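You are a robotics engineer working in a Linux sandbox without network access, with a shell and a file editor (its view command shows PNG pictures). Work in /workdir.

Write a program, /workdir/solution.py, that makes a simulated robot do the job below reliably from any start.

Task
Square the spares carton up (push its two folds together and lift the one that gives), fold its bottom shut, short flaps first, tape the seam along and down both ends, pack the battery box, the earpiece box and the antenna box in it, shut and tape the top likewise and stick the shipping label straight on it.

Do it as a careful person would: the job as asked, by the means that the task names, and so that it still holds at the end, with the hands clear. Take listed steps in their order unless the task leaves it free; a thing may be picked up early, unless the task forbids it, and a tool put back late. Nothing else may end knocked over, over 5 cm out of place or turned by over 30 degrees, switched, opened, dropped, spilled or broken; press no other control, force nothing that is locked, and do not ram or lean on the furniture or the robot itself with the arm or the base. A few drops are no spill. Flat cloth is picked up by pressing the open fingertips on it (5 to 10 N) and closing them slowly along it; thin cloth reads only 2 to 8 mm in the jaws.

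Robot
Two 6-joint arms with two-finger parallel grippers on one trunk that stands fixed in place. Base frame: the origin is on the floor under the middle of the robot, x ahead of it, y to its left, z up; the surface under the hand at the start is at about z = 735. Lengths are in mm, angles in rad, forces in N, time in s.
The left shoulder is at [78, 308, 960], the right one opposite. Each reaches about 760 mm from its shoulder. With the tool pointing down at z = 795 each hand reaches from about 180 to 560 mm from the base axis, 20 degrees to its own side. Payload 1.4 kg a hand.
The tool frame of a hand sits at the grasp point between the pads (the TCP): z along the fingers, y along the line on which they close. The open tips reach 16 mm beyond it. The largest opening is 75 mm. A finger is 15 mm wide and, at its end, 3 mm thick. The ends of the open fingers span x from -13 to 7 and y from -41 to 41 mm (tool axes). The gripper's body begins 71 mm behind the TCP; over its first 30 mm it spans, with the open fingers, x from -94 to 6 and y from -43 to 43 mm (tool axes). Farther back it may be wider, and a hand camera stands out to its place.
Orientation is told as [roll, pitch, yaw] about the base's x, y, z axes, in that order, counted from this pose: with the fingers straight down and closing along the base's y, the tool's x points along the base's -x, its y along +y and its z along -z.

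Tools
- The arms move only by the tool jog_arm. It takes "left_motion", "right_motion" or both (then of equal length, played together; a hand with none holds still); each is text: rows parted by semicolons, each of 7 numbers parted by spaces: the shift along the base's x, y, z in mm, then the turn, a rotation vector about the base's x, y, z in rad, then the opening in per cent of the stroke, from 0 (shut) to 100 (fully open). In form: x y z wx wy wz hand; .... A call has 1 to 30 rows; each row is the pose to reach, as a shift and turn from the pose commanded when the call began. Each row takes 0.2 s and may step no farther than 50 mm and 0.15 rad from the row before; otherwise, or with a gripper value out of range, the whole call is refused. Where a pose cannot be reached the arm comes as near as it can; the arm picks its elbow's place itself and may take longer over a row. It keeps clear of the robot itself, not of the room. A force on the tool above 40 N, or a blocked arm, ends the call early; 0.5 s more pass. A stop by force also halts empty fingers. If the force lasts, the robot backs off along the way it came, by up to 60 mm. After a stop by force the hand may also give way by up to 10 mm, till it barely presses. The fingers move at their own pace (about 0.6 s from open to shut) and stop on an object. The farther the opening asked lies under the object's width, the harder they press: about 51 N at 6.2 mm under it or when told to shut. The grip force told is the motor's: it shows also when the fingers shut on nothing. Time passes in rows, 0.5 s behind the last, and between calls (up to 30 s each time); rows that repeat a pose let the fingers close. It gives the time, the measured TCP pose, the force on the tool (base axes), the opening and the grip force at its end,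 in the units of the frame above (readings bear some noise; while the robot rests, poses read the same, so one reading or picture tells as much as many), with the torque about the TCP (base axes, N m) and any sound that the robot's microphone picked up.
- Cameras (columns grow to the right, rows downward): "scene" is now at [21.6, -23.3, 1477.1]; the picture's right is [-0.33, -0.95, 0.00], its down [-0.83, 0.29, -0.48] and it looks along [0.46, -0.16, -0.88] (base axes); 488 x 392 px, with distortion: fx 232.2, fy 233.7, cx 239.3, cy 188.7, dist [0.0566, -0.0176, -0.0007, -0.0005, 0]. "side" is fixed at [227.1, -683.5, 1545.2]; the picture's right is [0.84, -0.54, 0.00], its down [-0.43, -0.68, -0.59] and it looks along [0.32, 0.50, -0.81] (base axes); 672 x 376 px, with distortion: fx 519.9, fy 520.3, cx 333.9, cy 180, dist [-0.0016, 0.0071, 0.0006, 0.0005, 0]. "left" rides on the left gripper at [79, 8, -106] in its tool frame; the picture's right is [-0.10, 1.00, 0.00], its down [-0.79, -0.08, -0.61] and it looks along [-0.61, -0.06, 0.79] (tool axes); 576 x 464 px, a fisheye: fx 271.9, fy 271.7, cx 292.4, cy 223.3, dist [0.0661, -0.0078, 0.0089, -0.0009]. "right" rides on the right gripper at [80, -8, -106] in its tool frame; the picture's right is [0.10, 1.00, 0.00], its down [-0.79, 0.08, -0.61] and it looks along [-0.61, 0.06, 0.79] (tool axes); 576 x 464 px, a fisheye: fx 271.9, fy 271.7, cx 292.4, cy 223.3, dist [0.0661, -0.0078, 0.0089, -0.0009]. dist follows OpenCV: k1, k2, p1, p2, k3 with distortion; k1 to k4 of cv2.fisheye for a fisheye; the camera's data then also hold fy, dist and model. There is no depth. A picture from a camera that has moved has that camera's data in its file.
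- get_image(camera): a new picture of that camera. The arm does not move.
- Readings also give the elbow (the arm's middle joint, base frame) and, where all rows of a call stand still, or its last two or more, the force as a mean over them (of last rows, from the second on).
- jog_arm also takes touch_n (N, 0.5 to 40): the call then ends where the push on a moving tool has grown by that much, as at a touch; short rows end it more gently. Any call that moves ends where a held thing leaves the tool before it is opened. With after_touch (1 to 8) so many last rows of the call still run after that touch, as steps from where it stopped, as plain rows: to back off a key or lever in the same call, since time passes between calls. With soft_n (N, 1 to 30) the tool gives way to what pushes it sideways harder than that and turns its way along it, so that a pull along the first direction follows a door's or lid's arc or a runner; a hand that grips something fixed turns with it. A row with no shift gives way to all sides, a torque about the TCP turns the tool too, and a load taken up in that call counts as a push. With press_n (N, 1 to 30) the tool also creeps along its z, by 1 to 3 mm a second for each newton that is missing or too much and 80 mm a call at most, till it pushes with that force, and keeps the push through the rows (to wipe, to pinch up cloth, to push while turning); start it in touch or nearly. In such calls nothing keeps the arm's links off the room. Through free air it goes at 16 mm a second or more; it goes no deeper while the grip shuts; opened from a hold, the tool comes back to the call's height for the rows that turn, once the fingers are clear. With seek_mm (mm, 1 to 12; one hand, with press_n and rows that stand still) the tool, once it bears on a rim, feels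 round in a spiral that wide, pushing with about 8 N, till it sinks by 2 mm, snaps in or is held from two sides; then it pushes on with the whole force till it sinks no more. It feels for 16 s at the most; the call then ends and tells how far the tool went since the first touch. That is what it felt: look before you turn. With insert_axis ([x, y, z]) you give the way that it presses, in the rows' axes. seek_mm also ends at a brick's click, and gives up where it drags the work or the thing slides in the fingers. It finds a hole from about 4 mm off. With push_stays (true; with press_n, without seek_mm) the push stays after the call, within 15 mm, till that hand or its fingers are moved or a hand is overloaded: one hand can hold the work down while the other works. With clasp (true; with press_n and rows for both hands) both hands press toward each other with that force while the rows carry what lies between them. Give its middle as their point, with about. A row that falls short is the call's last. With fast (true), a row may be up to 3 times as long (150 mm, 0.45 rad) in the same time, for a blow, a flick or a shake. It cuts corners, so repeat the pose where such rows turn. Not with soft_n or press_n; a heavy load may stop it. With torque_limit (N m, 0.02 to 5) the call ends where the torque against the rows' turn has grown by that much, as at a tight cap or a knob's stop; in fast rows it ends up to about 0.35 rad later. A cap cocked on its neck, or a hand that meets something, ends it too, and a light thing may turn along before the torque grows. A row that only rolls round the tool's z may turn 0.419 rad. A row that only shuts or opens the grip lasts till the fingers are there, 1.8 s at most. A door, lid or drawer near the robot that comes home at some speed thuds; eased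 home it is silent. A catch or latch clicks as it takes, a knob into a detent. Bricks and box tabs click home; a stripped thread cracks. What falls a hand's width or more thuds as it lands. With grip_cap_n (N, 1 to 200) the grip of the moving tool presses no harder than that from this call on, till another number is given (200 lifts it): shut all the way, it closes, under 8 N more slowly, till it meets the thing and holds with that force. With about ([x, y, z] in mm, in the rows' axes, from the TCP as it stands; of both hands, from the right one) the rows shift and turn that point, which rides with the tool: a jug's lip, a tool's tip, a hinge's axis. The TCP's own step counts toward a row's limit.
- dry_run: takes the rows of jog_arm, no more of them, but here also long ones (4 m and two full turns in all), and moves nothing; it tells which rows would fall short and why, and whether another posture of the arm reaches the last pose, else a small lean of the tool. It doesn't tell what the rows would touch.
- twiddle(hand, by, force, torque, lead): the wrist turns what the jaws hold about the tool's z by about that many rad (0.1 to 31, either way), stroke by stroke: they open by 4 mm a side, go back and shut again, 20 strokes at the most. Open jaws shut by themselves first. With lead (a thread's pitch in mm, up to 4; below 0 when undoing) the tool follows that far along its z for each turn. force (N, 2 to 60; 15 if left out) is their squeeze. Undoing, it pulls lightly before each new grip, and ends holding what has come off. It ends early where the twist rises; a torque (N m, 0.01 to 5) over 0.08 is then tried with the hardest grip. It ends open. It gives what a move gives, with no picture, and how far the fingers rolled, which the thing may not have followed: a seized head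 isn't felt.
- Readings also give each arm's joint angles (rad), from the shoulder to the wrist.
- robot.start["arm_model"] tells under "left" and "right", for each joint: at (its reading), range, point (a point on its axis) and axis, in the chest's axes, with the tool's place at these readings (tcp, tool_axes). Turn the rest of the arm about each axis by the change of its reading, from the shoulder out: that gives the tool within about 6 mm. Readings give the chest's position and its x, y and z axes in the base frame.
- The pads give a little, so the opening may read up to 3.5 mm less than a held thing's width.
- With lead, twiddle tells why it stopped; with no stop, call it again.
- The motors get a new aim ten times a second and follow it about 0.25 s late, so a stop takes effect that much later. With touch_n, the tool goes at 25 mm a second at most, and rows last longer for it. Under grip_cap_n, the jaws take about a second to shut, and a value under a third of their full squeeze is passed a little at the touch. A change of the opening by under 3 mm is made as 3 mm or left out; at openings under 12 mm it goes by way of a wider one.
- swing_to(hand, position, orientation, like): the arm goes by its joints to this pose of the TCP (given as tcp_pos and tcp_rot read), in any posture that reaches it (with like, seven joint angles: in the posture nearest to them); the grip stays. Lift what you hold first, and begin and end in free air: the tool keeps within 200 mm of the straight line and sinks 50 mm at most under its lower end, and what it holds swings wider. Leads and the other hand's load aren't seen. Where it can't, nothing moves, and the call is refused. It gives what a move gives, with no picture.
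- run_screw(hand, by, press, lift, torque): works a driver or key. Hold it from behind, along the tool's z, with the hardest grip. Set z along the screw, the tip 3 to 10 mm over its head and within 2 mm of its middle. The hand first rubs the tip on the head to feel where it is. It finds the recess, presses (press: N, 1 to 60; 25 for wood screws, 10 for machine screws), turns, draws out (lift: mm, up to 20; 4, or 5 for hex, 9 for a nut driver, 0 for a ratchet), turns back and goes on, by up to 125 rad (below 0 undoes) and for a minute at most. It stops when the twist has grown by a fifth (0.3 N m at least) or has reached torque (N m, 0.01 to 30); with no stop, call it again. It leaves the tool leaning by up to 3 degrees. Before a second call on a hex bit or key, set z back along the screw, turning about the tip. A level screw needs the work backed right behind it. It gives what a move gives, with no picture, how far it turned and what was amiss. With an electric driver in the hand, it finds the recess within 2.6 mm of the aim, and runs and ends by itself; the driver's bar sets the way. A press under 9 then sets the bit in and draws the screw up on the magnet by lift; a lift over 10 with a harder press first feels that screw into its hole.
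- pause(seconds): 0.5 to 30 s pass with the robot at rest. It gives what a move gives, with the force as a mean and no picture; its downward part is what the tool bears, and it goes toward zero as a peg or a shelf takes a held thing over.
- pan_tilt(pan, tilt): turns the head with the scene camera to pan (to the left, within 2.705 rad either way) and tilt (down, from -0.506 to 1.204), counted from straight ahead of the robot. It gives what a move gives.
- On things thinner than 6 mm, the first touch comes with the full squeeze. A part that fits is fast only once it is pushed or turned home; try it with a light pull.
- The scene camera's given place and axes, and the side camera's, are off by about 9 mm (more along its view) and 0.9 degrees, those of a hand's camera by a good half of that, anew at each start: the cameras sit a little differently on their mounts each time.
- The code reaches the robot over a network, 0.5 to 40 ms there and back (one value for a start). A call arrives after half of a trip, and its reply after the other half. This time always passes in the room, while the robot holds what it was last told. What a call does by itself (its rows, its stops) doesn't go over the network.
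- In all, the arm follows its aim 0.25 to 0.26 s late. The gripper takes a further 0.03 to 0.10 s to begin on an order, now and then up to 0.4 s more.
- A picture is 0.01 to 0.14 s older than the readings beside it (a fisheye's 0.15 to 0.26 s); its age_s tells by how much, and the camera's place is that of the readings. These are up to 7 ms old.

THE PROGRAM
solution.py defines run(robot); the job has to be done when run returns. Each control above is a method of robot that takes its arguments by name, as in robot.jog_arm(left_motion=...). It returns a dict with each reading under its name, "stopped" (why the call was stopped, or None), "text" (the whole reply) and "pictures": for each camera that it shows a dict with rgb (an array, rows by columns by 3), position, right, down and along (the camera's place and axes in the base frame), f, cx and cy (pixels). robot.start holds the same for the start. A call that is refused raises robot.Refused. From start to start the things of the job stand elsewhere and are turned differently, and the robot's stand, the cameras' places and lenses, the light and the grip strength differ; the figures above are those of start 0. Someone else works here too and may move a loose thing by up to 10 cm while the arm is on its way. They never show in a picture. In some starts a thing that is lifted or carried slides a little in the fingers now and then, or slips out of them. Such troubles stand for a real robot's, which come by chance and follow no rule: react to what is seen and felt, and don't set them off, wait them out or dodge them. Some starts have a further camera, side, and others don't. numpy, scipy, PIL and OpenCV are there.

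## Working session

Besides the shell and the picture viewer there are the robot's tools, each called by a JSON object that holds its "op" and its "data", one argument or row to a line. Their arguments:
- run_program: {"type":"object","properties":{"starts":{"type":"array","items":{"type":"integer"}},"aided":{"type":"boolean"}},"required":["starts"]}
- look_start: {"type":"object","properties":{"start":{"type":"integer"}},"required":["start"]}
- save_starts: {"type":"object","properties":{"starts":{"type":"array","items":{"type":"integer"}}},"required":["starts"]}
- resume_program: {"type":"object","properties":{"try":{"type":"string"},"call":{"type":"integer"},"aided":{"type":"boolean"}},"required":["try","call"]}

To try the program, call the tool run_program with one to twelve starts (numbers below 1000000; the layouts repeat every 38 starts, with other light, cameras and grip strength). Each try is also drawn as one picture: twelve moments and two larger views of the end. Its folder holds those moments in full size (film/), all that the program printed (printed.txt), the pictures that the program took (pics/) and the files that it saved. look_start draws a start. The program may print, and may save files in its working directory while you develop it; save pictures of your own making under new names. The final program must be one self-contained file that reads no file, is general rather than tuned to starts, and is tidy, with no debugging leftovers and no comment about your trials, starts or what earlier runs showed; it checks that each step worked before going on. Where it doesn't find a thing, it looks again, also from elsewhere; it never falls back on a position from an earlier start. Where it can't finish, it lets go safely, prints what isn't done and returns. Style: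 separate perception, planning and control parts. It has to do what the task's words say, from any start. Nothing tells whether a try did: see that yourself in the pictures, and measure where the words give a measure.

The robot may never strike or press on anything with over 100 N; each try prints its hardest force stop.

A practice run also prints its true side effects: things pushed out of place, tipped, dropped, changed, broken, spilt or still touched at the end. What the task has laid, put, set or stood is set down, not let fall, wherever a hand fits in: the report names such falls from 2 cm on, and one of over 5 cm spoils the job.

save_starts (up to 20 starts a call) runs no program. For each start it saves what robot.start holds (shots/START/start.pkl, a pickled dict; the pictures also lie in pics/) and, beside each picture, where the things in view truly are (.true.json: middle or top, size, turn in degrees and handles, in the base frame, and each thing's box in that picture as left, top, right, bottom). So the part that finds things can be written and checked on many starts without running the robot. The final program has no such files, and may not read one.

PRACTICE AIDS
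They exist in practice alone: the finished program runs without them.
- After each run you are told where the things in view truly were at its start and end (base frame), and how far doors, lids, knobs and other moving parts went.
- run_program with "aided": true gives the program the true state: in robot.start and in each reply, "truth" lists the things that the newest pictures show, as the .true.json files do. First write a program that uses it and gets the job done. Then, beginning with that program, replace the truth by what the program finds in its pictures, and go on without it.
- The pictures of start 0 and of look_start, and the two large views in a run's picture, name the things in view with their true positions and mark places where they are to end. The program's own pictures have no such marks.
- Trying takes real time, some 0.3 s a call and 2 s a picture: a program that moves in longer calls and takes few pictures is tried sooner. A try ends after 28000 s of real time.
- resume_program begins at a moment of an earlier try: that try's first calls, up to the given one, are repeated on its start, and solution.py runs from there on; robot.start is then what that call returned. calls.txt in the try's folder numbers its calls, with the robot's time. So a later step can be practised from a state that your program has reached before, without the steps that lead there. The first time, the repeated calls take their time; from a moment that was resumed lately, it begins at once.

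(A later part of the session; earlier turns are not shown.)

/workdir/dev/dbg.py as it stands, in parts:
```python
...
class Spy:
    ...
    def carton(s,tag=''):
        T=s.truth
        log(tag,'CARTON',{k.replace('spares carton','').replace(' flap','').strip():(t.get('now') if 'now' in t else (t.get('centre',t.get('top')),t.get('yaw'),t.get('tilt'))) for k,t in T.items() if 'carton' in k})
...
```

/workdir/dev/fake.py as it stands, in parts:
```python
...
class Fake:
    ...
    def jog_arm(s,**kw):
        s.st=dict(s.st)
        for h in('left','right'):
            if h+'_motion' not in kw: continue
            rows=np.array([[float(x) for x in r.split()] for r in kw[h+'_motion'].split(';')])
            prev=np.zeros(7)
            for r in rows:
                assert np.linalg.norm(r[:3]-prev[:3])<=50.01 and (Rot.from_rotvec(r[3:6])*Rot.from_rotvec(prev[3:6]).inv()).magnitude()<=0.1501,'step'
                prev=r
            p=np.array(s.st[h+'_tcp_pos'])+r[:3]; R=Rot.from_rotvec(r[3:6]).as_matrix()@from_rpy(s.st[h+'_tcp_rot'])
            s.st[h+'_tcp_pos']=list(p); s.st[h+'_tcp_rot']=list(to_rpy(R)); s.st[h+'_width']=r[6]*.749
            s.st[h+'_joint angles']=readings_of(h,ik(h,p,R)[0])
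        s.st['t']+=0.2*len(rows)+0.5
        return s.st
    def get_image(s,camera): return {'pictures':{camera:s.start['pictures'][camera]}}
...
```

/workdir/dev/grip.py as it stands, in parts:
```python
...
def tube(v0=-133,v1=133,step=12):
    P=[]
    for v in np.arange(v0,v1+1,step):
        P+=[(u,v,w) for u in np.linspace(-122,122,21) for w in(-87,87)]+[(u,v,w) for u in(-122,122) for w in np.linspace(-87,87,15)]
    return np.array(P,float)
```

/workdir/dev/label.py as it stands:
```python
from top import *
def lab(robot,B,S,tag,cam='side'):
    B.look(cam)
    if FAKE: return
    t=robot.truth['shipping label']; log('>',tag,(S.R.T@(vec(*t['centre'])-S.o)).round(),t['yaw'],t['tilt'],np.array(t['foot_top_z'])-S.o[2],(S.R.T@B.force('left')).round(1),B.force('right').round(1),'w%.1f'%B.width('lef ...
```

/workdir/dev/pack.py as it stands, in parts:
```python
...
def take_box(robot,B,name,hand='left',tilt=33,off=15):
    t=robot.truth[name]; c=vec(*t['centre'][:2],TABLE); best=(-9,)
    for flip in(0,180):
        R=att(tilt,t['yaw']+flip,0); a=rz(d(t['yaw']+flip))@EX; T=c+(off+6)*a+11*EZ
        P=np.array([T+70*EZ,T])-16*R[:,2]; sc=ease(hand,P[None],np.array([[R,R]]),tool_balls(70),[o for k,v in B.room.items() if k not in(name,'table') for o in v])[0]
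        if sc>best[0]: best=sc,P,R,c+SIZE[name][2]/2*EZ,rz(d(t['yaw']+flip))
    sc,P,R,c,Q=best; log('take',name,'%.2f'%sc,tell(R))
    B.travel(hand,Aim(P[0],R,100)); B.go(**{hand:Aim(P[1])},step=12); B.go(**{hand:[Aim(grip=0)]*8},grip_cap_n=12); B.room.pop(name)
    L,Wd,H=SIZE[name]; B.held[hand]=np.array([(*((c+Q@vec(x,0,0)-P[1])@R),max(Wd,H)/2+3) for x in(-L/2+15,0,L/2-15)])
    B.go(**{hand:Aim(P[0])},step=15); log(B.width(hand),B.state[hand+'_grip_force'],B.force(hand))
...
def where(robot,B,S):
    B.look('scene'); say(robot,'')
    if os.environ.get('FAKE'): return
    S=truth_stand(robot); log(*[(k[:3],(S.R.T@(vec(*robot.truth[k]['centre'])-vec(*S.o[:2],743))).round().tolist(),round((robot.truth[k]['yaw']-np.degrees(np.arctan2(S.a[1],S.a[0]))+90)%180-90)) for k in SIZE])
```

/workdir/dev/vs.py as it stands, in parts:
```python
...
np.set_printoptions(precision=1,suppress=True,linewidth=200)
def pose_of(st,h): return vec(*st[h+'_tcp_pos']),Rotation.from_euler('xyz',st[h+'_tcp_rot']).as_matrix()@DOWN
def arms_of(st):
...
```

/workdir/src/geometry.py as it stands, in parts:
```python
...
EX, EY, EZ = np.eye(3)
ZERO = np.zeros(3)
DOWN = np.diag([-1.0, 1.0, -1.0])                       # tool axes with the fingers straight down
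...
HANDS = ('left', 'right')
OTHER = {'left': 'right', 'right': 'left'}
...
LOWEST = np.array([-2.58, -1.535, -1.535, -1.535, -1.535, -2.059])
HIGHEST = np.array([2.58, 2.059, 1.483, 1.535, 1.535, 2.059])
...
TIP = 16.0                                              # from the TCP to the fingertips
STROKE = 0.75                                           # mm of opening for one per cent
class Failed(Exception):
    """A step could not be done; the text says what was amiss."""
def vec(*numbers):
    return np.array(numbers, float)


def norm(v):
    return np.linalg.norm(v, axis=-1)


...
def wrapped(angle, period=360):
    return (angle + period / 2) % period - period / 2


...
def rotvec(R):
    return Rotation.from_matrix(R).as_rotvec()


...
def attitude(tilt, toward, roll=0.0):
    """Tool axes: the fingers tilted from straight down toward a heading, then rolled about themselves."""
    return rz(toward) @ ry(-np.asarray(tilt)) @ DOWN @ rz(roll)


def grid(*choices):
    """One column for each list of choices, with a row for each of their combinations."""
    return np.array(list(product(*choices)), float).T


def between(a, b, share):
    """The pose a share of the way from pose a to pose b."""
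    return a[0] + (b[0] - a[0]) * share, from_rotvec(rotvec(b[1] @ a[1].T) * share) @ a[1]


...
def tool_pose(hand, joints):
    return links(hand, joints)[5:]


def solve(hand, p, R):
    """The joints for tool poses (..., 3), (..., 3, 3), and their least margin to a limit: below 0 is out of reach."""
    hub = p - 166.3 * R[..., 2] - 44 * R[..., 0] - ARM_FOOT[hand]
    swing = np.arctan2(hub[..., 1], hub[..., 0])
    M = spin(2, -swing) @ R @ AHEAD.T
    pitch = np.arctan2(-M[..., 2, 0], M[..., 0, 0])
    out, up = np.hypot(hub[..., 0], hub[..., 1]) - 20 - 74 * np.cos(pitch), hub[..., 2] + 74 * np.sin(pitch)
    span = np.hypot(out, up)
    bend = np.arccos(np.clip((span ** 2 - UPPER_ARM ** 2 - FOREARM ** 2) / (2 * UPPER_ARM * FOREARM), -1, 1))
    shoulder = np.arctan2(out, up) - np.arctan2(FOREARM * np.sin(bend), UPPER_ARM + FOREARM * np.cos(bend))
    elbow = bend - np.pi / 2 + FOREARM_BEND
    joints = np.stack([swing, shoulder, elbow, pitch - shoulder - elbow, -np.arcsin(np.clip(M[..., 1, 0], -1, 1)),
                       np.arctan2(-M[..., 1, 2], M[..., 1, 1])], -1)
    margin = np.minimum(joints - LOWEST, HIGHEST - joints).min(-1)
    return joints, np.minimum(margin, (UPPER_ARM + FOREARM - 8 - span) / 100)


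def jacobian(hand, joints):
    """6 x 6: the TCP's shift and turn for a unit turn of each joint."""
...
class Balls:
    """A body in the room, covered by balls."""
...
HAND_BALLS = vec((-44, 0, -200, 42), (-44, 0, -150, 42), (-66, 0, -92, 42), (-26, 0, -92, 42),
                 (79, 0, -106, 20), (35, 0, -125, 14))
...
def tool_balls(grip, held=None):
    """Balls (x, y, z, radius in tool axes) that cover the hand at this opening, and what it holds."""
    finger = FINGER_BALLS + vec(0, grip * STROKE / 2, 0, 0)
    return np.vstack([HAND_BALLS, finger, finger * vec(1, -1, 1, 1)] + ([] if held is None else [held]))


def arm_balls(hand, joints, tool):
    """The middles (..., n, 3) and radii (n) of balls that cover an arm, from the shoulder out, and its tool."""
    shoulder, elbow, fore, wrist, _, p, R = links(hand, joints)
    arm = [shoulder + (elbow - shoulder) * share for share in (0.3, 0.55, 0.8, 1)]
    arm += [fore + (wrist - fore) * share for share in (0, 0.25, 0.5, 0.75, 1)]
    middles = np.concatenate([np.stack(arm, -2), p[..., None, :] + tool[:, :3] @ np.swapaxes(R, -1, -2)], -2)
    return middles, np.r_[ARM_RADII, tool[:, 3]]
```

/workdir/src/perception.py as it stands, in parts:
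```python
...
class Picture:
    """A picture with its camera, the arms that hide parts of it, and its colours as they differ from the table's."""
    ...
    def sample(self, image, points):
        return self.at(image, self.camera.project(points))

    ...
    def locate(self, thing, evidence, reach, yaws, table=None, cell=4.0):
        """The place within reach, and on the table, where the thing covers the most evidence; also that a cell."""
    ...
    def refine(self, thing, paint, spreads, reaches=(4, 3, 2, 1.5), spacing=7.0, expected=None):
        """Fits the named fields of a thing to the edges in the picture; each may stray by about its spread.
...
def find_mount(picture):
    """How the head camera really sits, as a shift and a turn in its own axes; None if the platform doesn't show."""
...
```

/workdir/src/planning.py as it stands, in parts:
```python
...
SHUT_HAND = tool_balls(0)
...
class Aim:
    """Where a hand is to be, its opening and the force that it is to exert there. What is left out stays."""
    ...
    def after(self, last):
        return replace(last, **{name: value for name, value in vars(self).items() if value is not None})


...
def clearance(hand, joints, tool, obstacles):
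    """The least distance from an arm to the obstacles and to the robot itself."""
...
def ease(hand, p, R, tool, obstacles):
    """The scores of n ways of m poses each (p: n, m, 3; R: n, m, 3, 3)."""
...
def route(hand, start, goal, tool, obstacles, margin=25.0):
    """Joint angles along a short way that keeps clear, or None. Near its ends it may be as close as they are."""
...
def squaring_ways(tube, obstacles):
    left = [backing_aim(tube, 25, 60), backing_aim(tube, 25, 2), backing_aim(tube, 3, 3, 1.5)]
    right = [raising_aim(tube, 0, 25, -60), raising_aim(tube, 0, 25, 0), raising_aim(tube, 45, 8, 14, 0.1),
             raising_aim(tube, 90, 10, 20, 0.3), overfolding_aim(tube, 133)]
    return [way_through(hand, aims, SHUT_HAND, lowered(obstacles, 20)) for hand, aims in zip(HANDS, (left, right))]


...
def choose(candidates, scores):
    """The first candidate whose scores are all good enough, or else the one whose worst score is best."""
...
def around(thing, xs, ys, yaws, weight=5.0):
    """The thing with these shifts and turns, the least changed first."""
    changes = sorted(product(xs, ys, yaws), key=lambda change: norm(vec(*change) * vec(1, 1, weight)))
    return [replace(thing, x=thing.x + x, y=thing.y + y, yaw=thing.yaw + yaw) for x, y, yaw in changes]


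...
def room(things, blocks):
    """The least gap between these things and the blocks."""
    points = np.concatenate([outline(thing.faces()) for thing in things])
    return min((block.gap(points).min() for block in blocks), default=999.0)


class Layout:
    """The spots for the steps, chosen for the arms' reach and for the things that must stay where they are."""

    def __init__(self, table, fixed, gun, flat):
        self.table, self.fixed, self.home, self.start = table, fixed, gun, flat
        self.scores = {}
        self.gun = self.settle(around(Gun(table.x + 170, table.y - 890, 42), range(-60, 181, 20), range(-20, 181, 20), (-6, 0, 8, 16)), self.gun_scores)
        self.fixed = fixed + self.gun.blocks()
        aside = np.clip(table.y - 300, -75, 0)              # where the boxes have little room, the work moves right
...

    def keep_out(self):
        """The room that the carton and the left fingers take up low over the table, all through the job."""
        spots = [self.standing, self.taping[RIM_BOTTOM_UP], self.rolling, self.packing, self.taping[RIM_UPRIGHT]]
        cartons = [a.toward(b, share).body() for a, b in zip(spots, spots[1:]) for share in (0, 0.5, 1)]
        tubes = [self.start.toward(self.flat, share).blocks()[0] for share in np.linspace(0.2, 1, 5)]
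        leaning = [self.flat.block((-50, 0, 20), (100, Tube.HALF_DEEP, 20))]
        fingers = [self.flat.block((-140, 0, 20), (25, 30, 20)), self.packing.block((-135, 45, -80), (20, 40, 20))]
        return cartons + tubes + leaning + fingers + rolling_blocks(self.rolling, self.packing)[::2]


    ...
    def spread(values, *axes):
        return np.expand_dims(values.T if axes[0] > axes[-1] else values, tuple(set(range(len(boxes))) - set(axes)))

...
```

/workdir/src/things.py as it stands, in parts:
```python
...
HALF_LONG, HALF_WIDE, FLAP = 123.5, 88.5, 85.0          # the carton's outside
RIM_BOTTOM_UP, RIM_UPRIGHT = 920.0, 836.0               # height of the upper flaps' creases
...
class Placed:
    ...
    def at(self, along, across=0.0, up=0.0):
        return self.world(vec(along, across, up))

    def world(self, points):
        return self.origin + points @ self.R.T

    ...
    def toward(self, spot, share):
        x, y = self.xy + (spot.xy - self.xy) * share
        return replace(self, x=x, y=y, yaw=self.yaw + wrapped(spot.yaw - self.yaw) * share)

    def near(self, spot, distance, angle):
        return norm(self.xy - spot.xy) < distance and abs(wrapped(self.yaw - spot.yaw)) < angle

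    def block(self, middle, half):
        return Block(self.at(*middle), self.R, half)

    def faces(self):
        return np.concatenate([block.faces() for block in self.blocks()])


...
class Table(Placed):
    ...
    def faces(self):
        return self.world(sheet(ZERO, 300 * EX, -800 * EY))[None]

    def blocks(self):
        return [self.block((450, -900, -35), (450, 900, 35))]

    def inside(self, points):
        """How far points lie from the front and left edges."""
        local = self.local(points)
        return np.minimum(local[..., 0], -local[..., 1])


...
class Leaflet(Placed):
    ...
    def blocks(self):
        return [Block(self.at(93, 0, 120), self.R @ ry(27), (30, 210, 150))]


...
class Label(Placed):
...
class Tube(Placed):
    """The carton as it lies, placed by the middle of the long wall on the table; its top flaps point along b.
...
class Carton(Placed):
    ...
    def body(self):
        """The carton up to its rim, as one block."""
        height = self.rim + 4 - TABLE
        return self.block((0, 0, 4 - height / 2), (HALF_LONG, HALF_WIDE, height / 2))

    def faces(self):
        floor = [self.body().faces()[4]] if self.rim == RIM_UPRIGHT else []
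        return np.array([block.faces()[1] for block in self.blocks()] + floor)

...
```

```bash
cd /workdir && for r in 070 072 074; do echo "== $r"; cat runs/${r}_*/solution.py; done; grep -v ' pic ' runs/072*/log.txt | cut -c1-170 | tail -50
```

```text
== 070
import sys,os
sys.path.insert(0,'/workdir/dev')
from top import *
def run(robot):
    robot=Spy(robot); B=Body(robot); restore(B,'069',428); watch(B)
    A={'s+':85,'s-':85}; S=sees(robot,B,A,Stand(419,-89,836,d(-59))); G=Stand(490,-145,836,d(-41))
    pinch(B,'left',grip_long(B,S)); move_stand(B,'left',S,G,1.0); unpinch(B,'left'); S=sees(robot,B,A,G); say(robot,'turned')
    S=long_flaps(robot,B,S,A)
    W=hold_both(S,tilt=60,push=21); B.travel('left',W[0]); walk(robot,B,'left',W[1:],(1,2))
    A={k:90 for k in A}; S=sees(robot,B,A,S); B.look('side')
    GR=grasp_axes(18,180); c2=vec(444,-484,764); y2=d(43); B.room.pop('red tape gun',0)
    take_gun(B,c2,y2,GR); B.go(right=Aim(B.aim['right'].p+60*EZ))
    tape_run(robot,B,S,GR,(-30,att(72,-88,0)))
    B.travel('left',Aim(vec(330,330,950),att(20,0,0)))
    B.room['carton']=[Block(S.o-50*EZ,S.R,(124,89,55))]
    G=rz(y2); B.travel('right',Aim(c2+G@GRIP_AT+80*EZ,G@GR)); put_gun(B,c2,y2,GR)
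    B.look('scene'); B.look('side')
== 072
import sys,os
sys.path.insert(0,'/workdir/dev')
from top import *
def run(robot):
    robot=Spy(robot); B=Body(robot); restore(B,'071',542); watch(B)
    S=Stand(485,-151,836,d(-44)); GR=grasp_axes(18,180)
    def at(*w,step=4,say=True,**k):
        B.go(right=gun_aim2(S,GR,*w,**k),step=step,turn=0.04)
        if not FAKE and say: B.look('scene'); log('>',k.get('tau'),k.get('psi'),*gun_pose(robot,S),(S.R.T@B.force('right')).round().astype(int),B.state.get('heard',''))
    P=lambda s,z:s*S.a+z*EZ
    B.go(left=Aim(push=NONE)); B.go(left=Aim(B.aim['left'].p+30*EZ+40*S.b)); B.travel('left',Aim(vec(330,330,950),att(20,0,0)))
    for n,taus,psis,fs in((-48,(4,4,5,6,7,8,9,10,11,12,13,8,4,4),[3]*14,[8]*14),(55,[4]*14,(3,3,5,7,9,11,13,3,1,-1,-3,-5,-7,3),[8]*14),(3,[4]*14,[3]*14,(1,2,3,4,5,7,10,13,16,20,8,8,8,8))):
        at(110,60,33,push=NONE,n=n,tau=4,psi=3,step=25,say=False); at(100,26,33,push=NONE,n=n,tau=4,psi=3,step=10); log('lane',n)
        for i,(tau,psi,f) in enumerate(zip(taus,psis,fs)):
            at(100-14*i,24,33,push=P(-.5,-f),n=n,tau=tau,psi=psi)
        at(-85,60,33,push=NONE,n=n,tau=4,psi=3,step=10)
    B.look('side')
== 074
import sys,os
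sys.path.insert(0,'/workdir/dev')
from label import *
def run(robot):
    robot=Spy(robot); B=Body(robot); restore(B,'073',562); watch(B)
    S=Stand(485,-151,836,d(-44))
    R=att(70,0,90)
    B.go(left=tip(vec(545,150,806),R,grip=30),step=8); lab(robot,B,'at','left')
    B.go(left=tip(vec(560,150,806),R),step=8); lab(robot,B,'in','left')
    B.go(left=[Aim(grip=g) for g in(15,8,0,0,0)]); lab(robot,B,'shut','left'); B.look('side')
    for dx,dz in((-15,3),(-40,8),(-70,15),(-100,30),(-100,100)):
        B.go(left=tip(vec(560+dx,150,806+dz),att(70+dx/10,0,90)),step=8); lab(robot,B,(dx,dz),'left')
    B.look('side')
#596 t770   R [ 458  -69 1036] F[ 0 -1  1] w21.9  
> 4 3 [11, 37, 18] [35, -1, 1] [-1  0 -8] 
#598 t772   R [ 452  -58 1036] F[4 2 2] w21.9  
> 4 1 [-1, 36, 18] [35, -2, -1] [-1 -1 -7] 
#600 t773   R [ 442  -45 1035] F[ 1 -1  3] w21.9  
> 4 -1 [-17, 41, 17] [35, 2, -7] [-1  0 -7] 
#602 t775   R [ 434  -34 1034] F[ 0 -2  1] w21.9  
> 4 -3 [-29, 34, 17] [36, -2, -5] [-1  0 -7] 
#604 t776   R [ 425  -22 1033] F[1 1 4] w21.9  
> 4 -5 [-43, 33, 18] [36, -2, -7] [ 0  0 -8] 
#606 t777   R [ 418  -10 1032] F[-2 -4  1] w21.9  
> 4 -7 [-57, 33, 18] [36, -2, -10] [-1  0 -7] 
#608 t779   R [ 399  -10 1035] F[3 2 4] w21.9  
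> 4 3 [-69, 36, 18] [36, -2, 0] [-1  0 -8] 
#610 t780   R [ 401   -6 1090] F[ 4  3 -2] w21.9  
> 4 3 [-73, 50, 69] [35, 0, 3] [-1 -2  0] 
#612 t783   R [ 505 -179 1091] F[-3 -1 -5] w21.9  
#613 t784   R [ 498 -172 1058] F[ 0  0 -2] w21.9  
> 4 3 [109, -3, 37] [35, 0, 3] [ 1  1 -2] 
lane 3
#615 t785   R [ 494 -171 1043] F[ 0  0 -1] w21.9  
> 4 3 [99, -7, 20] [33, 0, 1] [ 0  0 -1] 
#617 t787   R [ 484 -162 1040] F[-1  0 -3] w21.9  
> 4 3 [88, -6, 18] [33, 1, 0] [-1 -1 -1] 
#619 t788   R [ 475 -153 1040] F[ 4  2 -3] w21.9  
> 4 3 [75, -9, 18] [34, -1, 2] [-1 -1 -2] 
#621 t789   R [ 464 -142 1039] F[4 0 0] w21.9  
> 4 3 [62, -10, 18] [34, -1, 1] [ 0  0 -4] 
#623 t791   R [ 454 -133 1038] F[1 0 0] w21.9  {'heard': 'rip'}
> 4 3 [47, -9, 17] [33, 1, -1] [-1  0 -4] rip
#625 t792   R [ 445 -124 1037] F[ 3 -1  3] w21.9  {'heard': 'rip'}
> 4 3 [38, -12, 17] [34, -1, 1] [-1 -1 -5] rip
#627 t794   R [ 433 -114 1035] F[-2 -1  2] w21.9  
> 4 3 [22, -12, 17] [34, -1, 1] [-1 -1 -9] 
#629 t795   R [ 423 -107 1033] F[-1  0  6] w21.9  
> 4 3 [12, -15, 18] [35, -1, -1] [ -1   0 -12] 
#631 t796   R [ 413  -99 1030] F[ 2  0 10] w21.9  
> 4 3 [1, -19, 17] [35, -2, 0] [ -1   1 -16] 
#633 t798   R [ 402  -92 1023] F[ 1 -2 12] w21.9  
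> 4 3 [-8, -24, 18] [36, -3, 0] [ -2  -1 -18] 
#635 t799   R [ 395  -77 1034] F[0 0 2] w21.9  
> 4 3 [-23, -17, 18] [36, -2, 0] [-2 -1 -6] 
#637 t801   R [ 384  -68 1034] F[2 0 2] w21.9  
> 4 3 [-39, -16, 18] [36, -2, 1] [-1 -1 -7] 
#639 t802   R [ 374  -58 1034] F[3 1 3] w21.9  
> 4 3 [-54, -16, 18] [36, -2, 0] [-1 -1 -7] 
#641 t804   R [ 363  -48 1034] F[1 0 4] w21.9  
> 4 3 [-66, -17, 18] [36, -2, 0] [-1 -1 -7] 
#643 t805   R [ 365  -42 1093] F[ 4  3 -2] w21.9  {'heard': 'snap'}
> 4 3 [-73, -1, 73] [36, 0, 4] [ 0 -1 -1] snap
```

```bash
cd /workdir && cat runs/014_*/solution.py; grep -v ' pic ' runs/014*/log.txt | cut -c1-150 | tail -36;  grep -v ' pic ' runs/070*/log.txt | grep -v '^#' | grep -v ' o \[' | cut -c1-170 | tail -22
```

```text
import sys
sys.path.insert(0,'/workdir/dev')
from dbg import *
from ctl import *
def run(robot):
    robot=Spy(robot); B=Body(robot); watch(B)
    c=vec(450,-95,735); a=np.radians(-90); u=vec(np.cos(a),np.sin(a),0); v=np.cross(EZ,u)
    RL=frame(-EZ+0.0*v+0.7*u,-v); RR=frame(u*0.05+v*0.05-EZ,-v)
    A=c-120*u; C=c+290*u
    tip=lambda p,R,**k: Aim(p-16*R[:,2],R,**k)
    B.jaws(left=0,right=0)
    B.travel(left=tip(A-15*u+EZ*60,RL),right=tip(C+15*u+EZ*90,RR))
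    B.go(left=tip(A-15*u+EZ*2,RL,push=-2*EZ),right=tip(C+15*u+EZ*2,RR,push=-2*EZ),step=25)
    B.go(left=tip(A-2*u+EZ*2,RL,push=2*u-2*EZ),right=tip(C+2*u+EZ*2,RR,push=-2*u-2*EZ),step=10)
    B.go(left=Aim(push=8*u-3*EZ),right=Aim(push=-8*u-2*EZ),ramp=2)
    B.look('left');B.look('right');B.look('scene')
    B.go(left=Aim(push=28*u-3*EZ),right=Aim(push=-28*u),ramp=2)
    robot.brief(); log(B.force('left'),B.force('right'))
    p=B.aim['right'].p
    for h in (3,6,10,15,22,30):
        B.go(right=Aim(p+EZ*h-u*(170-np.sqrt(170**2-h*h))),step=4)
        robot.brief(h); log(B.force('left'),B.force('right'))
        if robot.truth['spares carton left wall']['now']>30 or np.linalg.norm(B.pose('left')[0]-B.pose('right')[0])<380: break
    B.look('left');B.look('right');B.look('scene')
#1 t1   L [372 228 950] F[1 1 0] w0.0 R [ 304 -138  982] F[0 1 0] w0.0  
#2 t4   L [450  51 811] F[-2  1  0] w0.0 R [ 448 -398  841] F[-1  0  0] w0.0  
#3 t5   L [448  52 750] F[4 0 1] w0.0 R [ 449 -399  751] F[-1 -1  2] w0.0  
#4 t6   L [447  35 749] F[-4  3  2] w0.0 R [ 449 -388  751] F[ 2 -4  1] w0.0  
#5 t7   L [447  34 750] F[-7  8  4] w0.0 R [ 448 -385  750] F[-6 -7  2] w0.0  
#9 t10   L [444  28 752] F[-8 27  4] w0.0 R [ 448 -378  752] F[ -3 -23   1] w0.0  
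     carton [449.0, -92.0, 737.0] -89.0 0 wall 2.7 2.7 bot LRFB [0.0, -0.0, 0.0, 0.0] top [0.0, -0.0, 0.0, 0.0]
[  0.3 -26.6  -2.5] [-0.1 26.2 -0.1]
#10 t11   R [ 449 -378  753] F[  2 -25  -1] w0.0  
    3 carton [449.0, -92.0, 737.0] -89.0 0 wall 2.9 2.9 bot LRFB [0.0, -0.0, 0.0, 0.0] top [0.0, -0.0, 0.0, 0.0]
[  0.4 -26.8  -2.7] [-0.2 26.3  0.9]
#11 t12   R [ 449 -377  757] F[ -1 -26   1] w0.0  
    6 carton [449.0, -92.0, 737.0] -89.0 0 wall 4.0 4.0 bot LRFB [0.0, -0.0, 0.0, 0.0] top [0.0, -0.0, 0.0, 0.0]
[  0.4 -26.8  -2.7] [-0.2 26.3  0.6]
#12 t13   R [ 448 -377  762] F[  0 -25   1] w0.0  
    10 carton [449.0, -92.0, 737.0] -90.0 0 wall 5.8 5.8 bot LRFB [0.0, -0.0, 0.0, 0.0] top [0.0, -0.0, 0.0, 0.0]
[  0.4 -26.8  -2.7] [-0.1 26.2  0.1]
#13 t14   R [ 448 -376  770] F[  6 -28   1] w0.0  
    15 carton [449.0, -92.0, 737.0] -89.0 0 wall 8.5 8.5 bot LRFB [0.0, -0.0, 0.0, 0.0] top [0.0, -0.0, 0.0, 0.0]
[  0.4 -26.8  -2.7] [-0.1 26.  -1.2]
#14 t15   R [ 447 -375  778] F[  2 -24   1] w0.0  
    22 carton [449.0, -93.0, 737.0] -90.0 0 wall 11.2 11.2 bot LRFB [0.0, -0.0, 0.0, 0.0] top [0.0, -0.0, 0.0, 0.0]
[  0.4 -26.7  -2.6] [ 0.  25.9 -1.6]
#15 t16   R [ 447 -372  789] F[ -1 -26   4] w0.0  
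    30 carton [449.0, -93.0, 737.0] -90.0 0 wall 15.4 15.4 bot LRFB [0.0, -0.0, 0.0, 0.0] top [0.0, -0.0, 0.0, 0.0]
[  0.4 -26.7  -2.6] [ 0.2 25.6 -3.3]
[  1.8  -1.7 -21.9]
    (160, -48, 14) (array([168.,   8., -39.]), 16) (array([170.,  -2., -45.]), 15, 'n', 4, 4) [-0.2 -0.9 -0.3] None
    (139, -48, 14) (array([126.,   6., -46.]), 12) (array([136.,  -2., -49.]), 13, 'n', 3, 3) [-5.6 -1.1 -0.4] rip
    (139, -25, 14) (array([127.,   6., -27.]), 12) (array([136.,  -4., -31.]), 13, 'n', 3, 4) [-6.2 -1.9  1. ] snap, rip
    (139, 0, 18) (array([128.,   9.,   2.]), 16) (array([136.,  -2.,  -1.]), 18, 'n', 4, 4) [-5.9 -1.3 -0.1] rip
    (125, 12, 18) (array([66., 19., 21.]), 11) (array([70., 18., 17.]), 11, 'n', 16, 0) [-1.1 -0.5 -3.2] rip
    (105, 26, 28) (array([70., 12., 21.]), 23) (array([73.,  5., 18.]), 24, 'n', 8, 2) [ 0.4 -0.6 -5.1] rip
    (90, 24, 32) (array([66.,  9., 19.]), 28) (array([71.,  2., 18.]), 30, 'n', 6, 3) [ 0.1 -0.3 -7.6] None
    (50, 24, 35) (array([37.,  5., 19.]), 33) (array([43., -5., 17.]), 34, 'n', 3, 5) [-1.2 -0.7 -6.5] rip
    (-30, 24, 38) (array([-42.,   2.,  17.]), 36) (array([-30.,  -7.,  17.]), 39, 'n', 1, 5) [-0.7 -0.4 -7.2] rip, rip
    (-85, 24, 42) (array([-98.,   1.,  14.]), 40) (array([-83.,  -6.,  17.]), 44, 'n', 1, 5) [-0.2  0.3 -7.4] rip, rip
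    (-115, 24, 40) (array([-124.,   -2.,   14.]), 39) (array([-108.,   -8.,   17.]), 43, 'n', 0, 4) [-0.7 -0.6 -5.2] None
    (-135, 22, 41) (array([-153.,   -7.,   -1.]), 38) (array([-137.,  -12.,    1.]), 43, 'n', -2, 6) [-0.1 -0.4 -1.7] None
    (-150, 15, 42) (array([-155.,   -5.,    3.]), 41) (array([-141.,  -13.,    6.]), 45, 'n', -1, 7) [ 0.1 -0.2 -1.1] None
    (-155, -8, 43) (array([-160.,    0.,  -11.]), 42) (array([-144.,   -8.,   -7.]), 46, 'n', 0, 5) [ 0.8  0.6 -1.5] None
    (-155, -12, 43) (array([-145.,   -7.,  -11.]), 44) (array([-137.,  -13.,   -8.]), 48, 'n', -1, 7) [ 5.8  0.9 -2. ] None
    (-155, -50, 44) (array([-145.,   -4.,  -47.]), 46) (array([-137.,   -9.,  -43.]), 49, 'n', 1, 6) [ 5.3 -0.4 -1.2] snap, rip
    (-155, -50, 40) (array([-146.,   -2.,  -47.]), 42) (array([-136.,  -10.,  -43.]), 46, 'n', 0, 6) [ 4.9 -1.  -1.3] None
    (-155, -50, 37) (array([-145.,   -2.,  -46.]), 39) (array([-136.,  -10.,  -45.]), 43, 'n', 0, 6) [ 5.1 -0.7 -1.1] snap
    (-155, -50, 37) (array([-157.,    6.,  -45.]), 37) (array([-145.,   -5.,  -45.]), 40, 'n', 2, 4) [ 0.1 -0.1 -0.8] None
    (-180, -40, 35) (array([-180.,    7.,  -34.]), 35) (array([-165.,   -5.,  -33.]), 39, 'n', 3, 5) [-0.6 -1.1 -0. ] None
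    (-180, 50, 35) (array([-181.,    8.,   56.]), 35) (array([-167.,   -5.,   57.]), 38, 'n', 3, 5) [-0.5 -1.2 -0.1] None
```

```bash
cd /workdir && for r in 068 069; do echo "== $r"; cat runs/${r}_*/solution.py; done;  grep -v ' pic ' runs/068*/log.txt | grep -v '^#' | cut -c1-170 | tail -17; cat dev/label.py;  grep -v ' pic ' runs/074*/log.txt | cut -c1-170 | tail -16; grep -v ' pic ' runs/075*/log.txt | grep -v '^#'| cut -c1-170 | tail -5
```

```text
== 068
import sys,os
sys.path.insert(0,'/workdir/dev')
from pack import *
def run(robot):
    robot=Spy(robot); B=Body(robot); restore(B,'052',273); watch(B)
    F=os.environ.get('FAKE')
    B.look('scene'); S=truth_stand(robot) if not F else Stand(489,-98,920,d(-41))
    B.room['carton']=[Block(S.o-92*EZ,S.R,(124,89,95))]
    slide(robot,B,S.o[:2],np.arctan2(S.a[1],S.a[0]),vec(460,-120),d(-56),924,{'left':(-85,45),'right':(70,-45)},[o for k,v in B.room.items() if k!='carton' for o in v])
    B.look('scene'); say(robot,'slid'); S=truth_stand(robot) if not F else Stand(460,-120,920,d(-56))
    B.room['carton']=[Block(S.o-92*EZ,S.R,(124,89,95))]
    roll_over(robot,B,S,(420,-115),d(-60)); B.look('side')
    B.room['carton']=[Block(vec(420,-115,828),rz(d(-60)),(130,95,94))]
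    B.travel('right',Aim(vec(380,-480,950),att(20,0,0)))
    for name,n in(('battery box',-34),('earpiece box',34),('antenna box',0)):
        B.travel('left',Aim(vec(330,330,980),att(20,0,0))); B.look('scene'); truth_room(B,robot); B.room['carton']=[Block(vec(420,-115,828),rz(d(-60)),(130,95,94))]
        take_box(robot,B,name); S,at=put_in(robot,B,name,n)
        if n==34:
            B.go(left=[Aim(grip=0)]*3+[at(30,0,795),at(30,0,757)],step=8); B.go(left=[Aim(grip=g) for g in(15,30,45,60,72,72,50,40)]); B.go(left=[at(30,0,800),at(55,0,805)],step=12)
        B.go(left=at(55,0,965),step=25); B.look('left'); B.travel('left',Aim(vec(330,330,980),att(20,0,0))); B.look('side'); where(robot,B,S)
== 069
import sys,os
sys.path.insert(0,'/workdir/dev')
from pack import *
def run(robot):
    robot=Spy(robot); B=Body(robot); restore(B,'068',381); watch(B)
    F=os.environ.get('FAKE')
    def sees(A):
        B.look('scene'); S=truth_stand(robot) if not F else Stand(419,-89,836,d(-59)); B.room['carton']=S.walls()+[S.flap(k,A.get(k,0)) for k in S.sides]; return S
    A={}; S=sees(A); log(S.o)
    for side,down in(('s+',[]),('s-',['s+'])):
        short_flap(robot,B,S,side,down,verbose=True); A[side]=85; S=sees(A); say(robot,'free')
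    B.travel('right',Aim(vec(420,-420,980),att(35,0,0),0)); B.look('side')
[ 420. -115.  784.] [ 9. -1.  0.] [-10.3   1.6  -2.2]
    end o [ 434 -106  787] yaw -61 tip -90 roll -0 w 90.4 bot 89.9 89.9 90.2 90.2 top 1.4 -0.0 1.4 1.2
take battery box 0.65 (t33 h-17 r-0)
52.0 15.5 [-0.4  0.1  2.5]
[ 1.3 -1.8 -4.4]
     o [ 426 -106  787] yaw -61 tip -90 roll 0 w 90.4 bot 89.9 89.9 90.2 90.2 top 0.7 -0.0 1.4 -0.3
('bat', [22.0, -29.0, 12.0], -1) ('ear', [-309.0, 30.0, 8.0], -73) ('ant', [-325.0, 153.0, 5.0], -22)
take earpiece box 1.16 (t33 h46 r0)
49.0 12.6 [-0.3 -0.2  1.6]
[ 0.9 -1.1 -3.1]
     o [421 -93 787] yaw -60 tip -90 roll -0 w 90.4 bot 89.9 89.9 90.1 90.1 top -0.3 -0.0 1.2 -0.3
('bat', [26.0, -59.0, 13.0], 0) ('ear', [18.0, 53.0, 14.0], 12) ('ant', [-308.0, 158.0, 5.0], -23)
take antenna box 1.65 (t33 h-83 r0)
33.1 12.6 [ 0.3 -0.   0.4]
[ 0.9 -0.9 -3. ]
     o [419 -89 787] yaw -59 tip -90 roll -0 w 90.4 bot 89.9 89.9 90.1 90.1 top -0.4 -0.0 1.2 -0.3
('bat', [25.0, -59.0, 13.0], 0) ('ear', [18.0, 54.0, 14.0], 11) ('ant', [23.0, -3.0, 12.0], 0)
from top import *
def lab(robot,B,S,tag,cam='side'):
    B.look(cam)
    if FAKE: return
    t=robot.truth['shipping label']; log('>',tag,(S.R.T@(vec(*t['centre'])-S.o)).round(),t['yaw'],t['tilt'],np.array(t['foot_top_z'])-S.o[2],(S.R.T@B.force('left')).round(1),B.force('right').round(1),'w%.1f'%B.width('left'),B.state.get('heard',''))
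#563 t758   L [531 151 813] F[-1  1  1] w22.3  
> at [600.0, 150.0, 810.0] [76.0, 114.0, 0.0] -90.0 0 [809.0, 811.0] [-0.2 -0.1  0.2] w22.3 
#565 t760   L [545 150 814] F[-2  0  0] w22.3  
> in [600.0, 150.0, 810.0] [76.0, 114.0, 0.0] -90.0 0 [809.0, 811.0] [ 0.7  0.  -0.2] w22.3 
#567 t762   L [546 150 816] F[0 0 0] w0.2  
> shut [601.0, 150.0, 816.0] [76.0, 114.0, 0.0] -90.0 0 [810.0, 822.0] [-0.1 -0.1 -0.5] w0.2 
#570 t762   L [533 151 817] F[ 2 -1 -1] w0.2  
> (-15, 3) [588.0, 152.0, 817.0] [76.0, 114.0, 0.0] -90.0 0 [810.0, 823.0] [-2.1 -0.2  0.2] w0.2 
#572 t764   L [508 150 822] F[-1  2  1] w0.2  
> (-40, 8) [562.0, 150.0, 819.0] [76.0, 114.0, 0.0] -90.0 5 [810.0, 828.0] [-1.9  0.   0.5] w0.2 
#574 t765   L [476 151 827] F[ 1 -1 -2] w0.2  
> (-70, 15) [531.0, 151.0, 821.0] [76.0, 114.0, 0.0] -90.0 8 [809.0, 832.0] [-1.6 -0.   0.5] w0.2 
#576 t767   L [447 150 843] F[ 1 -1 -2] w0.2  
> (-100, 30) [492.0, 150.0, 813.0] [76.0, 114.0, 0.0] -90.0 40 [778.0, 847.0] [-1.7 -0.2  0.9] w0.2 
#578 t769   L [446 151 911] F[-2  4 -1] w0.2  
> (-100, 100) [490.0, 150.0, 880.0] [76.0, 114.0, 0.0] -90.0 42 [844.0, 915.0] [-2.  -0.2  0.9] w0.2 
> -62 [-1. 42.  4.] -134.0 0 [3. 5.] [-1.8 -0.5  1.4] [ 0.1  0.1 -9.6] w10.1 
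> -80 [-1. 42.  4.] -134.0 0 [3. 5.] [-4.  -1.   2.7] [ 0.1  0.1 -9.6] w10.1 
> -120 [-1. 42.  4.] -134.0 0 [3. 5.] [-2.9 -0.6  1.7] [ 0.1  0.1 -9.6] w10.1 
> free [-1. 42.  4.] -134.0 0 [3. 5.] [ 0.  -0.1  0.4] [-0.3 -1.6  1.7] w10.1 
> free [-1. 42.  4.] -134.0 0 [3. 5.] [ 0.  -0.1  0.4] [-0.4  0.2  1.2] w10.1 
```

```bash
cd /workdir && cat > src/control.py <<'E'
from planning import *

# ======================================================================================================================
# Control
# ======================================================================================================================

STIFFNESS = 1000 * vec(80, 80, 80, 10, 10, 10)          # of the joints, in N mm for one rad
RESTS = {'left': (vec(330, 380, 1000), vec(200, 560, 1000)), 'right': (vec(300, -540, 1000), vec(130, -640, 1000))}


class Load:
    """In tool axes: the point that a hand pushes with, and the balance point, weight and balls of what it holds."""

    def __init__(self, point=ZERO, balance=ZERO, weight=0.0, balls=None):
        self.point, self.balance, self.weight, self.balls = point, balance, weight, balls

    def wrench(self, R, push):
        lift = self.weight * EZ
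        return np.r_[push + lift, np.cross(R @ self.point, push) + np.cross(R @ self.balance, lift)]


class Arms:
    """Moves the arms. Their joints are springs, so a hand exerts a force by being sent beyond where it is to be."""

    def __init__(self, robot):
        self.robot, self.state = robot, robot.start
        self.things, self.sounds, self.unsure = {}, '', set(HANDS)
        self.sent, self.aims, self.loads = {}, {}, dict.fromkeys(HANDS, Load())
        for hand in HANDS:
            self.accept(hand, min(100.0, self.width(hand) / STROKE))

    def accept(self, hand, grip):
        """Takes the place where a hand is for the place where it was sent."""
        self.sent[hand], self.aims[hand] = self.pose(hand), Aim(*self.pose(hand), grip, ZERO)

    def pose(self, hand):
        turn = Rotation.from_euler('xyz', self.state[hand + '_tcp_rot']).as_matrix()
        return vec(*self.state[hand + '_tcp_pos']), turn @ DOWN

    def point(self, hand, in_tool=TIP * EZ):
        p, R = self.pose(hand)
        return p + R @ in_tool

    def joints(self, hand):
        return solve(hand, *self.pose(hand))[0]

    def width(self, hand):
        return self.state[hand + '_width']

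    def force(self, hand):
        """What the hand exerts, by how far its joints are bent."""
        joints, R, load = self.joints(hand), self.pose(hand)[1], self.loads[hand]
        levers = jacobian(hand, joints).T
        torques = STIFFNESS * (solve(hand, *self.sent[hand])[0] - joints) - levers @ load.wrench(R, ZERO)
        levers = levers[:, :3] + np.cross(levers[:, 3:], R @ load.point)
        trust = vec(1, 1, 1, 6, 6, 6)
        return np.linalg.lstsq(levers * trust[:, None], torques * trust, rcond=None)[0]

    def tool(self, hand, grip=None):
        return tool_balls(self.width(hand) / STROKE if grip is None else grip, self.loads[hand].balls)

    def balls(self, hands, extra):
        covers = [arm_balls(hand, self.joints(hand), self.tool(hand)) for hand in hands]
        middles, radii = (np.concatenate(part) for part in zip(*covers))
        return Balls(middles, radii + extra * np.where(radii > 30, 1.5, 1))

    def obstacles(self, *without):
        return [block for name, thing in self.things.items() if name not in without for block in thing.blocks()]

    def command(self, hand, aim):
        joints, margin = solve(hand, aim.p, aim.R)
        if margin < -0.02:
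            raise Failed(f'the {hand} hand cannot reach {aim.p.round()}')
        joints = joints + jacobian(hand, joints).T @ self.loads[hand].wrench(aim.R, aim.push) / STIFFNESS
        return tool_pose(hand, np.clip(joints, LOWEST + vec(0, 0, 0.25, 0, 0, 0) + 0.01, HIGHEST - 0.01))

    def call(self, control, **arguments):
        try:
            self.state = getattr(self.robot, control)(**arguments)
        except self.robot.Refused as refusal:
            raise Failed(f'{control} was refused: {refusal}') from refusal
        self.sounds += f" {self.state.get('heard', '')}"

    def pause(self, seconds):
        self.call('pause', seconds=seconds)

    def play(self, aims, **options):
        """Plays lists of aims of equal length, one list for a hand."""
        rows, last = [], self.sent
        for now in zip(*aims.values()):
            goals = {hand: self.command(hand, aim) for hand, aim in zip(aims, now)}
            parts = 1 + int(max(max(norm(p - last[hand][0]) / 48, norm(rotvec(R @ last[hand][1].T)) / 0.145)
                                for hand, (p, R) in goals.items()))
            rows += [{hand: (between(last[hand], goals[hand], part / parts), aim) for hand, aim in zip(aims, now)}
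                     for part in range(1, parts + 1)]
            last = goals
        for first in range(0, len(rows), 30):
            self.send(rows[first:first + 30], options)

    def send(self, rows, options):
        def text(hand, pose, aim):
            p, R = self.sent[hand]
            return ' '.join(f'{number:.4f}' for number in (*pose[0] - p, *rotvec(pose[1] @ R.T), aim.grip))

        motions = {hand + '_motion': '; '.join(text(hand, *row[hand]) for row in rows) for hand in rows[0]}
        self.call('jog_arm', **motions, **options)
        trouble = self.state['stopped'] or next((key for key in self.state if 'out of reach' in key), None)
        for hand, (pose, aim) in rows[-1].items():
            self.sent[hand], self.aims[hand] = pose, aim
            if trouble:
                self.accept(hand, rows[0][hand][1].grip)
                self.unsure.add(hand)
        if trouble:
            raise Failed(f'a move ended early: {trouble}')

    def go(self, step=25.0, turn=0.1, rise=4.0, cap=None, **hands):
        """Straight moves through aims, for one hand or both in step. step, turn, rise: mm, rad and N for a row."""
        ways = {hand: [way] if isinstance(way, Aim) else list(way) for hand, way in hands.items()}
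        rows = {hand: [self.aims[hand]] for hand in ways}
        for i in range(max(map(len, ways.values()))):
            legs = {hand: (rows[hand][-1], way[min(i, len(way) - 1)].after(rows[hand][-1])) for hand, way in ways.items()}
            count = 1 + int(0.999 * max(max(norm(b.p - a.p) / step, norm(rotvec(b.R @ a.R.T)) / turn,
                                            norm(b.push - a.push) / rise) for a, b in legs.values()))
            for hand, (a, b) in legs.items():
                rows[hand] += [Aim(*between((a.p, a.R), (b.p, b.R), share), b.grip, a.push + (b.push - a.push) * share)
                               for share in np.arange(1, count + 1) / count]
        self.play({hand: aims[1:] for hand, aims in rows.items()}, **({'grip_cap_n': cap} if cap else {}))

    def jaws(self, hand, *grips, cap=None):
        self.go(cap=cap, **{hand: [Aim(grip=grip) for grip in grips]})

    def travel(self, hand, goal, step=45.0, turn=0.14):
        """Takes a hand through free air to an aim, round what stands in the way."""
        last = self.aims[hand]
        goal = replace(goal.after(last), push=ZERO)
        self.command(hand, goal)
        way = route(hand, solve(hand, last.p, last.R)[0], solve(hand, goal.p, goal.R)[0],
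                    self.tool(hand, max(last.grip, goal.grip)), self.obstacles() + [self.balls([OTHER[hand]], 15)])
        if way is None:
            raise Failed(f'the {hand} arm has no free way to {goal.p.round()}')
        fine = np.vstack([np.linspace(a, b, 60) for a, b in zip(way, way[1:])])
        p, R = tool_pose(hand, fine)
        lengths = np.maximum(norm(np.diff(p, axis=0)) / step, norm(np.diff(R.reshape(-1, 9), axis=0)) / 1.414 / turn)
        passed = np.r_[0, np.cumsum(lengths)]
        marks = np.linspace(0, passed[-1], int(passed[-1]) + 2)[1:]
        joints = np.column_stack([np.interp(marks, passed, angles) for angles in fine.T])
        self.play({hand: [Aim(*tool_pose(hand, row), goal.grip, ZERO) for row in joints]})

    def rest(self, hands=HANDS, wide=False):
        """Takes the hands out of the head camera's view, the one with more room first."""
        def room_of(hand):
            return clearance(hand, self.joints(hand), self.tool(hand), self.obstacles())

        for hand in sorted(hands, key=room_of, reverse=True):
            goal = Aim(RESTS[hand][wide], attitude(20, 0))
            if norm(self.aims[hand].p - goal.p) > 1:
                self.travel(hand, goal)
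            if hand in self.unsure:
                self.call('swing_to', hand=hand, position=goal.p.tolist(), like=list(self.state[hand + '_joint angles']),
                          orientation=Rotation.from_matrix(goal.R @ DOWN).as_euler('xyz').tolist())
                self.sent[hand], self.aims[hand] = (goal.p, goal.R), goal.after(self.aims[hand])
                self.unsure.remove(hand)

    def let_go(self, hand):
        """Ends a hand's push, opens it if it grips, and draws it back and up as far as it can reach."""
        self.loads[hand] = Load()
        aim = self.aims[hand]
        grip = 60 if aim.grip < 5 and self.width(hand) > 1 else aim.grip
        self.go(**{hand: [Aim(push=ZERO), *[Aim(grip=min(100, max(grip, self.width(hand) / STROKE + 15)))] * 3]})
        aim = self.aims[hand]
        for back, up in ((40, 70), (40, 40), (60, 10), (0, 40)):
            goal = aim.p - back * aim.R[:, 2] + up * EZ
            if aim.p[2] < 990 and ease(hand, goal[None, None], aim.R[None, None], self.tool(hand), [])[0] > 0:
                return self.go(step=15, **{hand: Aim(goal)})
E
cat > src/eyes.py <<'E'
from perception import *
from control import *

# ======================================================================================================================
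# Looking
# ======================================================================================================================

GAZES = ((-0.08, 1.15), (-0.4, 1.05), (0.25, 1.1))      # the head's pan and tilt, in rad


class Eyes:
    """Takes pictures and looks for things in them, from other poses if need be."""

    def __init__(self, robot, arms):
        self.robot, self.arms, self.gaze, self.mount = robot, arms, None, None

    def picture(self, gaze=GAZES[0]):
        if gaze != self.gaze:
            self.arms.call('pan_tilt', pan=gaze[0], tilt=gaze[1])
            self.gaze = gaze
        return Picture(self.robot.get_image(camera='scene')['pictures']['scene'], self.arms.balls(HANDS, 13), self.mount)

    def hand_picture(self, hand):
        p, R = self.arms.pose(hand)
        fingers = self.arms.tool(hand)[len(HAND_BALLS):]
        return Picture(self.robot.get_image(camera=hand)['pictures'][hand], Balls(p + fingers[:, :3] @ R.T, fingers[:, 3]))

    def search(self, finder, hands=HANDS):
        """What the finder makes of a picture, with these hands out of the way; None if no view shows it."""
        for wide in (False, True)[:1 + bool(hands)]:
            self.arms.rest(hands, wide)
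            for gaze in GAZES:
                found = finder(self.picture(gaze))
                if found is not None:
                    return found
        return None

    def find(self, name, finder, hands=HANDS):
        """Searches for a thing, and notes it for the arms to keep clear of."""
        thing = self.search(finder, hands)
        if thing is None:
            raise Failed(f'the {name} was not found')
        self.arms.things[name] = thing
        return thing

    def calibrate(self):
        self.arms.rest()
        mounts = [mount for mount in (find_mount(self.picture(gaze)) for gaze in GAZES[::-1]) if mount]
        if mounts:
            shifts, turns = zip(*mounts)
            self.mount = np.mean(shifts, 0), Rotation.from_matrix(turns).mean().as_matrix()

    def confirm(self, name, colour, hand=None):
        """With a hand about to take it: makes sure that nobody has moved a thing."""
        picture, thing = self.hand_picture(hand) if hand else self.picture(), self.arms.things[name]
        if has_moved(picture, thing, colour):
            raise Failed(f'the {name} is not where it was')
E
cat >> src/perception.py <<'E'


def has_moved(picture, thing, colour):
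    """Whether the picture shows the thing's colour well away from the thing's place."""
    paint = picture.paint(colour)
    if isinstance(thing, Box):
        paint = np.maximum(paint, picture.paint('not table') * picture.spread(paint, thing, 50))
    seen, cover = picture.locate(thing, paint - 0.5, 130, thing.yaw + vec(0, -10, 10, -25, 25))
    _, stayed = picture.locate(thing, paint - 0.5, 16, thing.yaw + vec(0, -5, 5))
    return not seen.near(thing, 20, 15) and cover > stayed + 0.02


def find_label(picture, carton):
    """The label on the carton's top."""
    white = picture.paint('white')
    label, cover = picture.locate(Label(*carton.at(0, 20)[:2], carton.yaw, carton.rim + 5), white - 0.3, 66,
                                  carton.yaw + np.arange(-30, 31, 6), cell=3.0)
    label, shown, fitting = picture.refine(label, white, dict(x=10, y=10, yaw=10), spacing=4.0)
    return label if cover > 0.1 and shown > 40 and fitting > 0.5 else None


def taped_shares(picture, carton):
    """How much of the seam, and of the way down the left end, bears tape."""
    tape = picture.paint('tape')
    seam = grid(range(-114, 115, 4), range(-16, 17, 4), [5]).T.reshape(-1, 9, 3)
    end = grid(range(-32, -3, 2), range(-16, 17, 4), [-HALF_LONG]).T[:, ::-1].reshape(-1, 9, 3)
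    return [(picture.sample(tape, carton.world(points)).mean(1) > 0.4).mean() for points in (seam, end)]
E
python3 - <<'E'
s=open('/workdir/src/planning.py').read()
s=s.replace('''        fingers = [self.flat.block((-140, 0, 20), (25, 30, 20)), self.packing.block((-135, 45, -80), (20, 40, 20))]
''','''        fingers = [squaring_ways(self.flat, self.obstacles)[0].balls(SHUT_HAND, -14),
                   self.packing.block((-135, 45, -80), (20, 40, 20))]
''')
s=s.replace('''        tubes = [self.start.toward(self.flat, share).blocks()[0] for share in np.linspace(0.2, 1, 5)]
''','''        tubes = [tube.blocks()[0] for tube in swept(self.start, self.next_stop(self.start), self.flat)]
''')
s=s.replace('''    def keep_out(self):''','''    def next_stop(self, flat):
        """Where to drag the flat carton next: to its spot, or half way if it would turn far or brush something."""
        def scores(stop):
            yield (self.table.inside(stop.at(Tube.WALL / 2)) - 60) / 60
            yield (room(swept(flat, stop, self.flat), self.fixed) + 10) / 40

        if abs(wrapped(flat.yaw - self.flat.yaw)) < 45 and room(swept(flat, self.flat), self.fixed) > 0:
            return self.flat
        return choose(around(flat.toward(self.flat, 0.5), range(-120, 41, 20), range(-60, 91, 30), [0]), scores)[0]

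    def keep_out(self):''')
s=s.replace('''class Layout:''','''def swept(*stops):
    return [a.toward(b, share) for a, b in zip(stops, stops[1:]) for share in (0.25, 0.5, 0.75, 1)]


class Layout:''')
s=s.replace('''        cartons = [a.toward(b, share).body() for a, b in zip(spots, spots[1:]) for share in (0, 0.5, 1)]
''','''        cartons = [carton.body() for carton in [self.standing] + swept(*spots)]
''')
open('/workdir/src/planning.py','w').write(s)
s=open('/workdir/src/things.py').read()
s=s.replace('''        floor = [self.body().faces()[4]] if self.rim == RIM_UPRIGHT else []
        return np.array([block.faces()[1] for block in self.blocks()] + floor)''','''        return np.array([block.faces()[1] for block in self.blocks()] + [self.body().faces()[4]])''')
open('/workdir/src/things.py','w').write(s)
E
grep -n "def faces" -A3 src/things.py | tail -5; sed -n 1,12p runs/068*/log.txt | cut -c1-160; grep -n "w2[0-9]\.\|w[1-9]\." runs/035*/log.txt | head -5
```

```text
--
234:    def faces(self):
235-        return np.array([block.faces()[1] for block in self.blocks()] + [self.body().faces()[4]])
236-
237-    def shut(self):
restore err 0.19999999999998863
#274 pic scene
slide left 1.65 (t32 h-75 r45) (t32 h-75 r45)
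#275 t388   L [451   1 973] F[3 0 0] w0.0  
slide right 1.65 (t24 h30 r90) (t24 h30 r90)
#276 t391   R [ 505 -181  972] F[2 0 1] w0.0  
#277 t393   L [452   0 944] F[0 0 2] w0.0 R [ 507 -179  947] F[4 0 4] w0.0  
#278 t394   L [450   4 937] F[-6  4  3] w0.0 R [ 506 -180  945] F[ 4 -1  7] w0.0  
#279 t396   L [443 -12 937] F[-2  2  4] w0.0 R [ 470 -205  945] F[5 1 4] w0.0  
#280 t397   L [448 -15 974] F[ 0  1 -1] w0.0 R [ 455 -206  974] F[-2  0 -3] w0.0  
#281 pic scene
    slid o [ 468 -117  871] yaw -50 tip 90 roll -0 w 90.4 bot 90.0 90.0 90.2 90.3 top 1.2 -0.0 1.8 0.9
15:#39 t84   L [340 -25 939] F[ 0  0 -1] w2.8  
18:#41 t86   L [353 -54 967] F[ 0  2 -1] w2.8  
21:#43 t88   L [ 369 -111 1009] F[-1  3 -4] w2.8  
24:#45 t90   L [ 386 -137 1039] F[-3  5 -3] w2.8  
27:#47 t92   L [ 398 -129 1049] F[ 0 -1 -1] w2.8  
```

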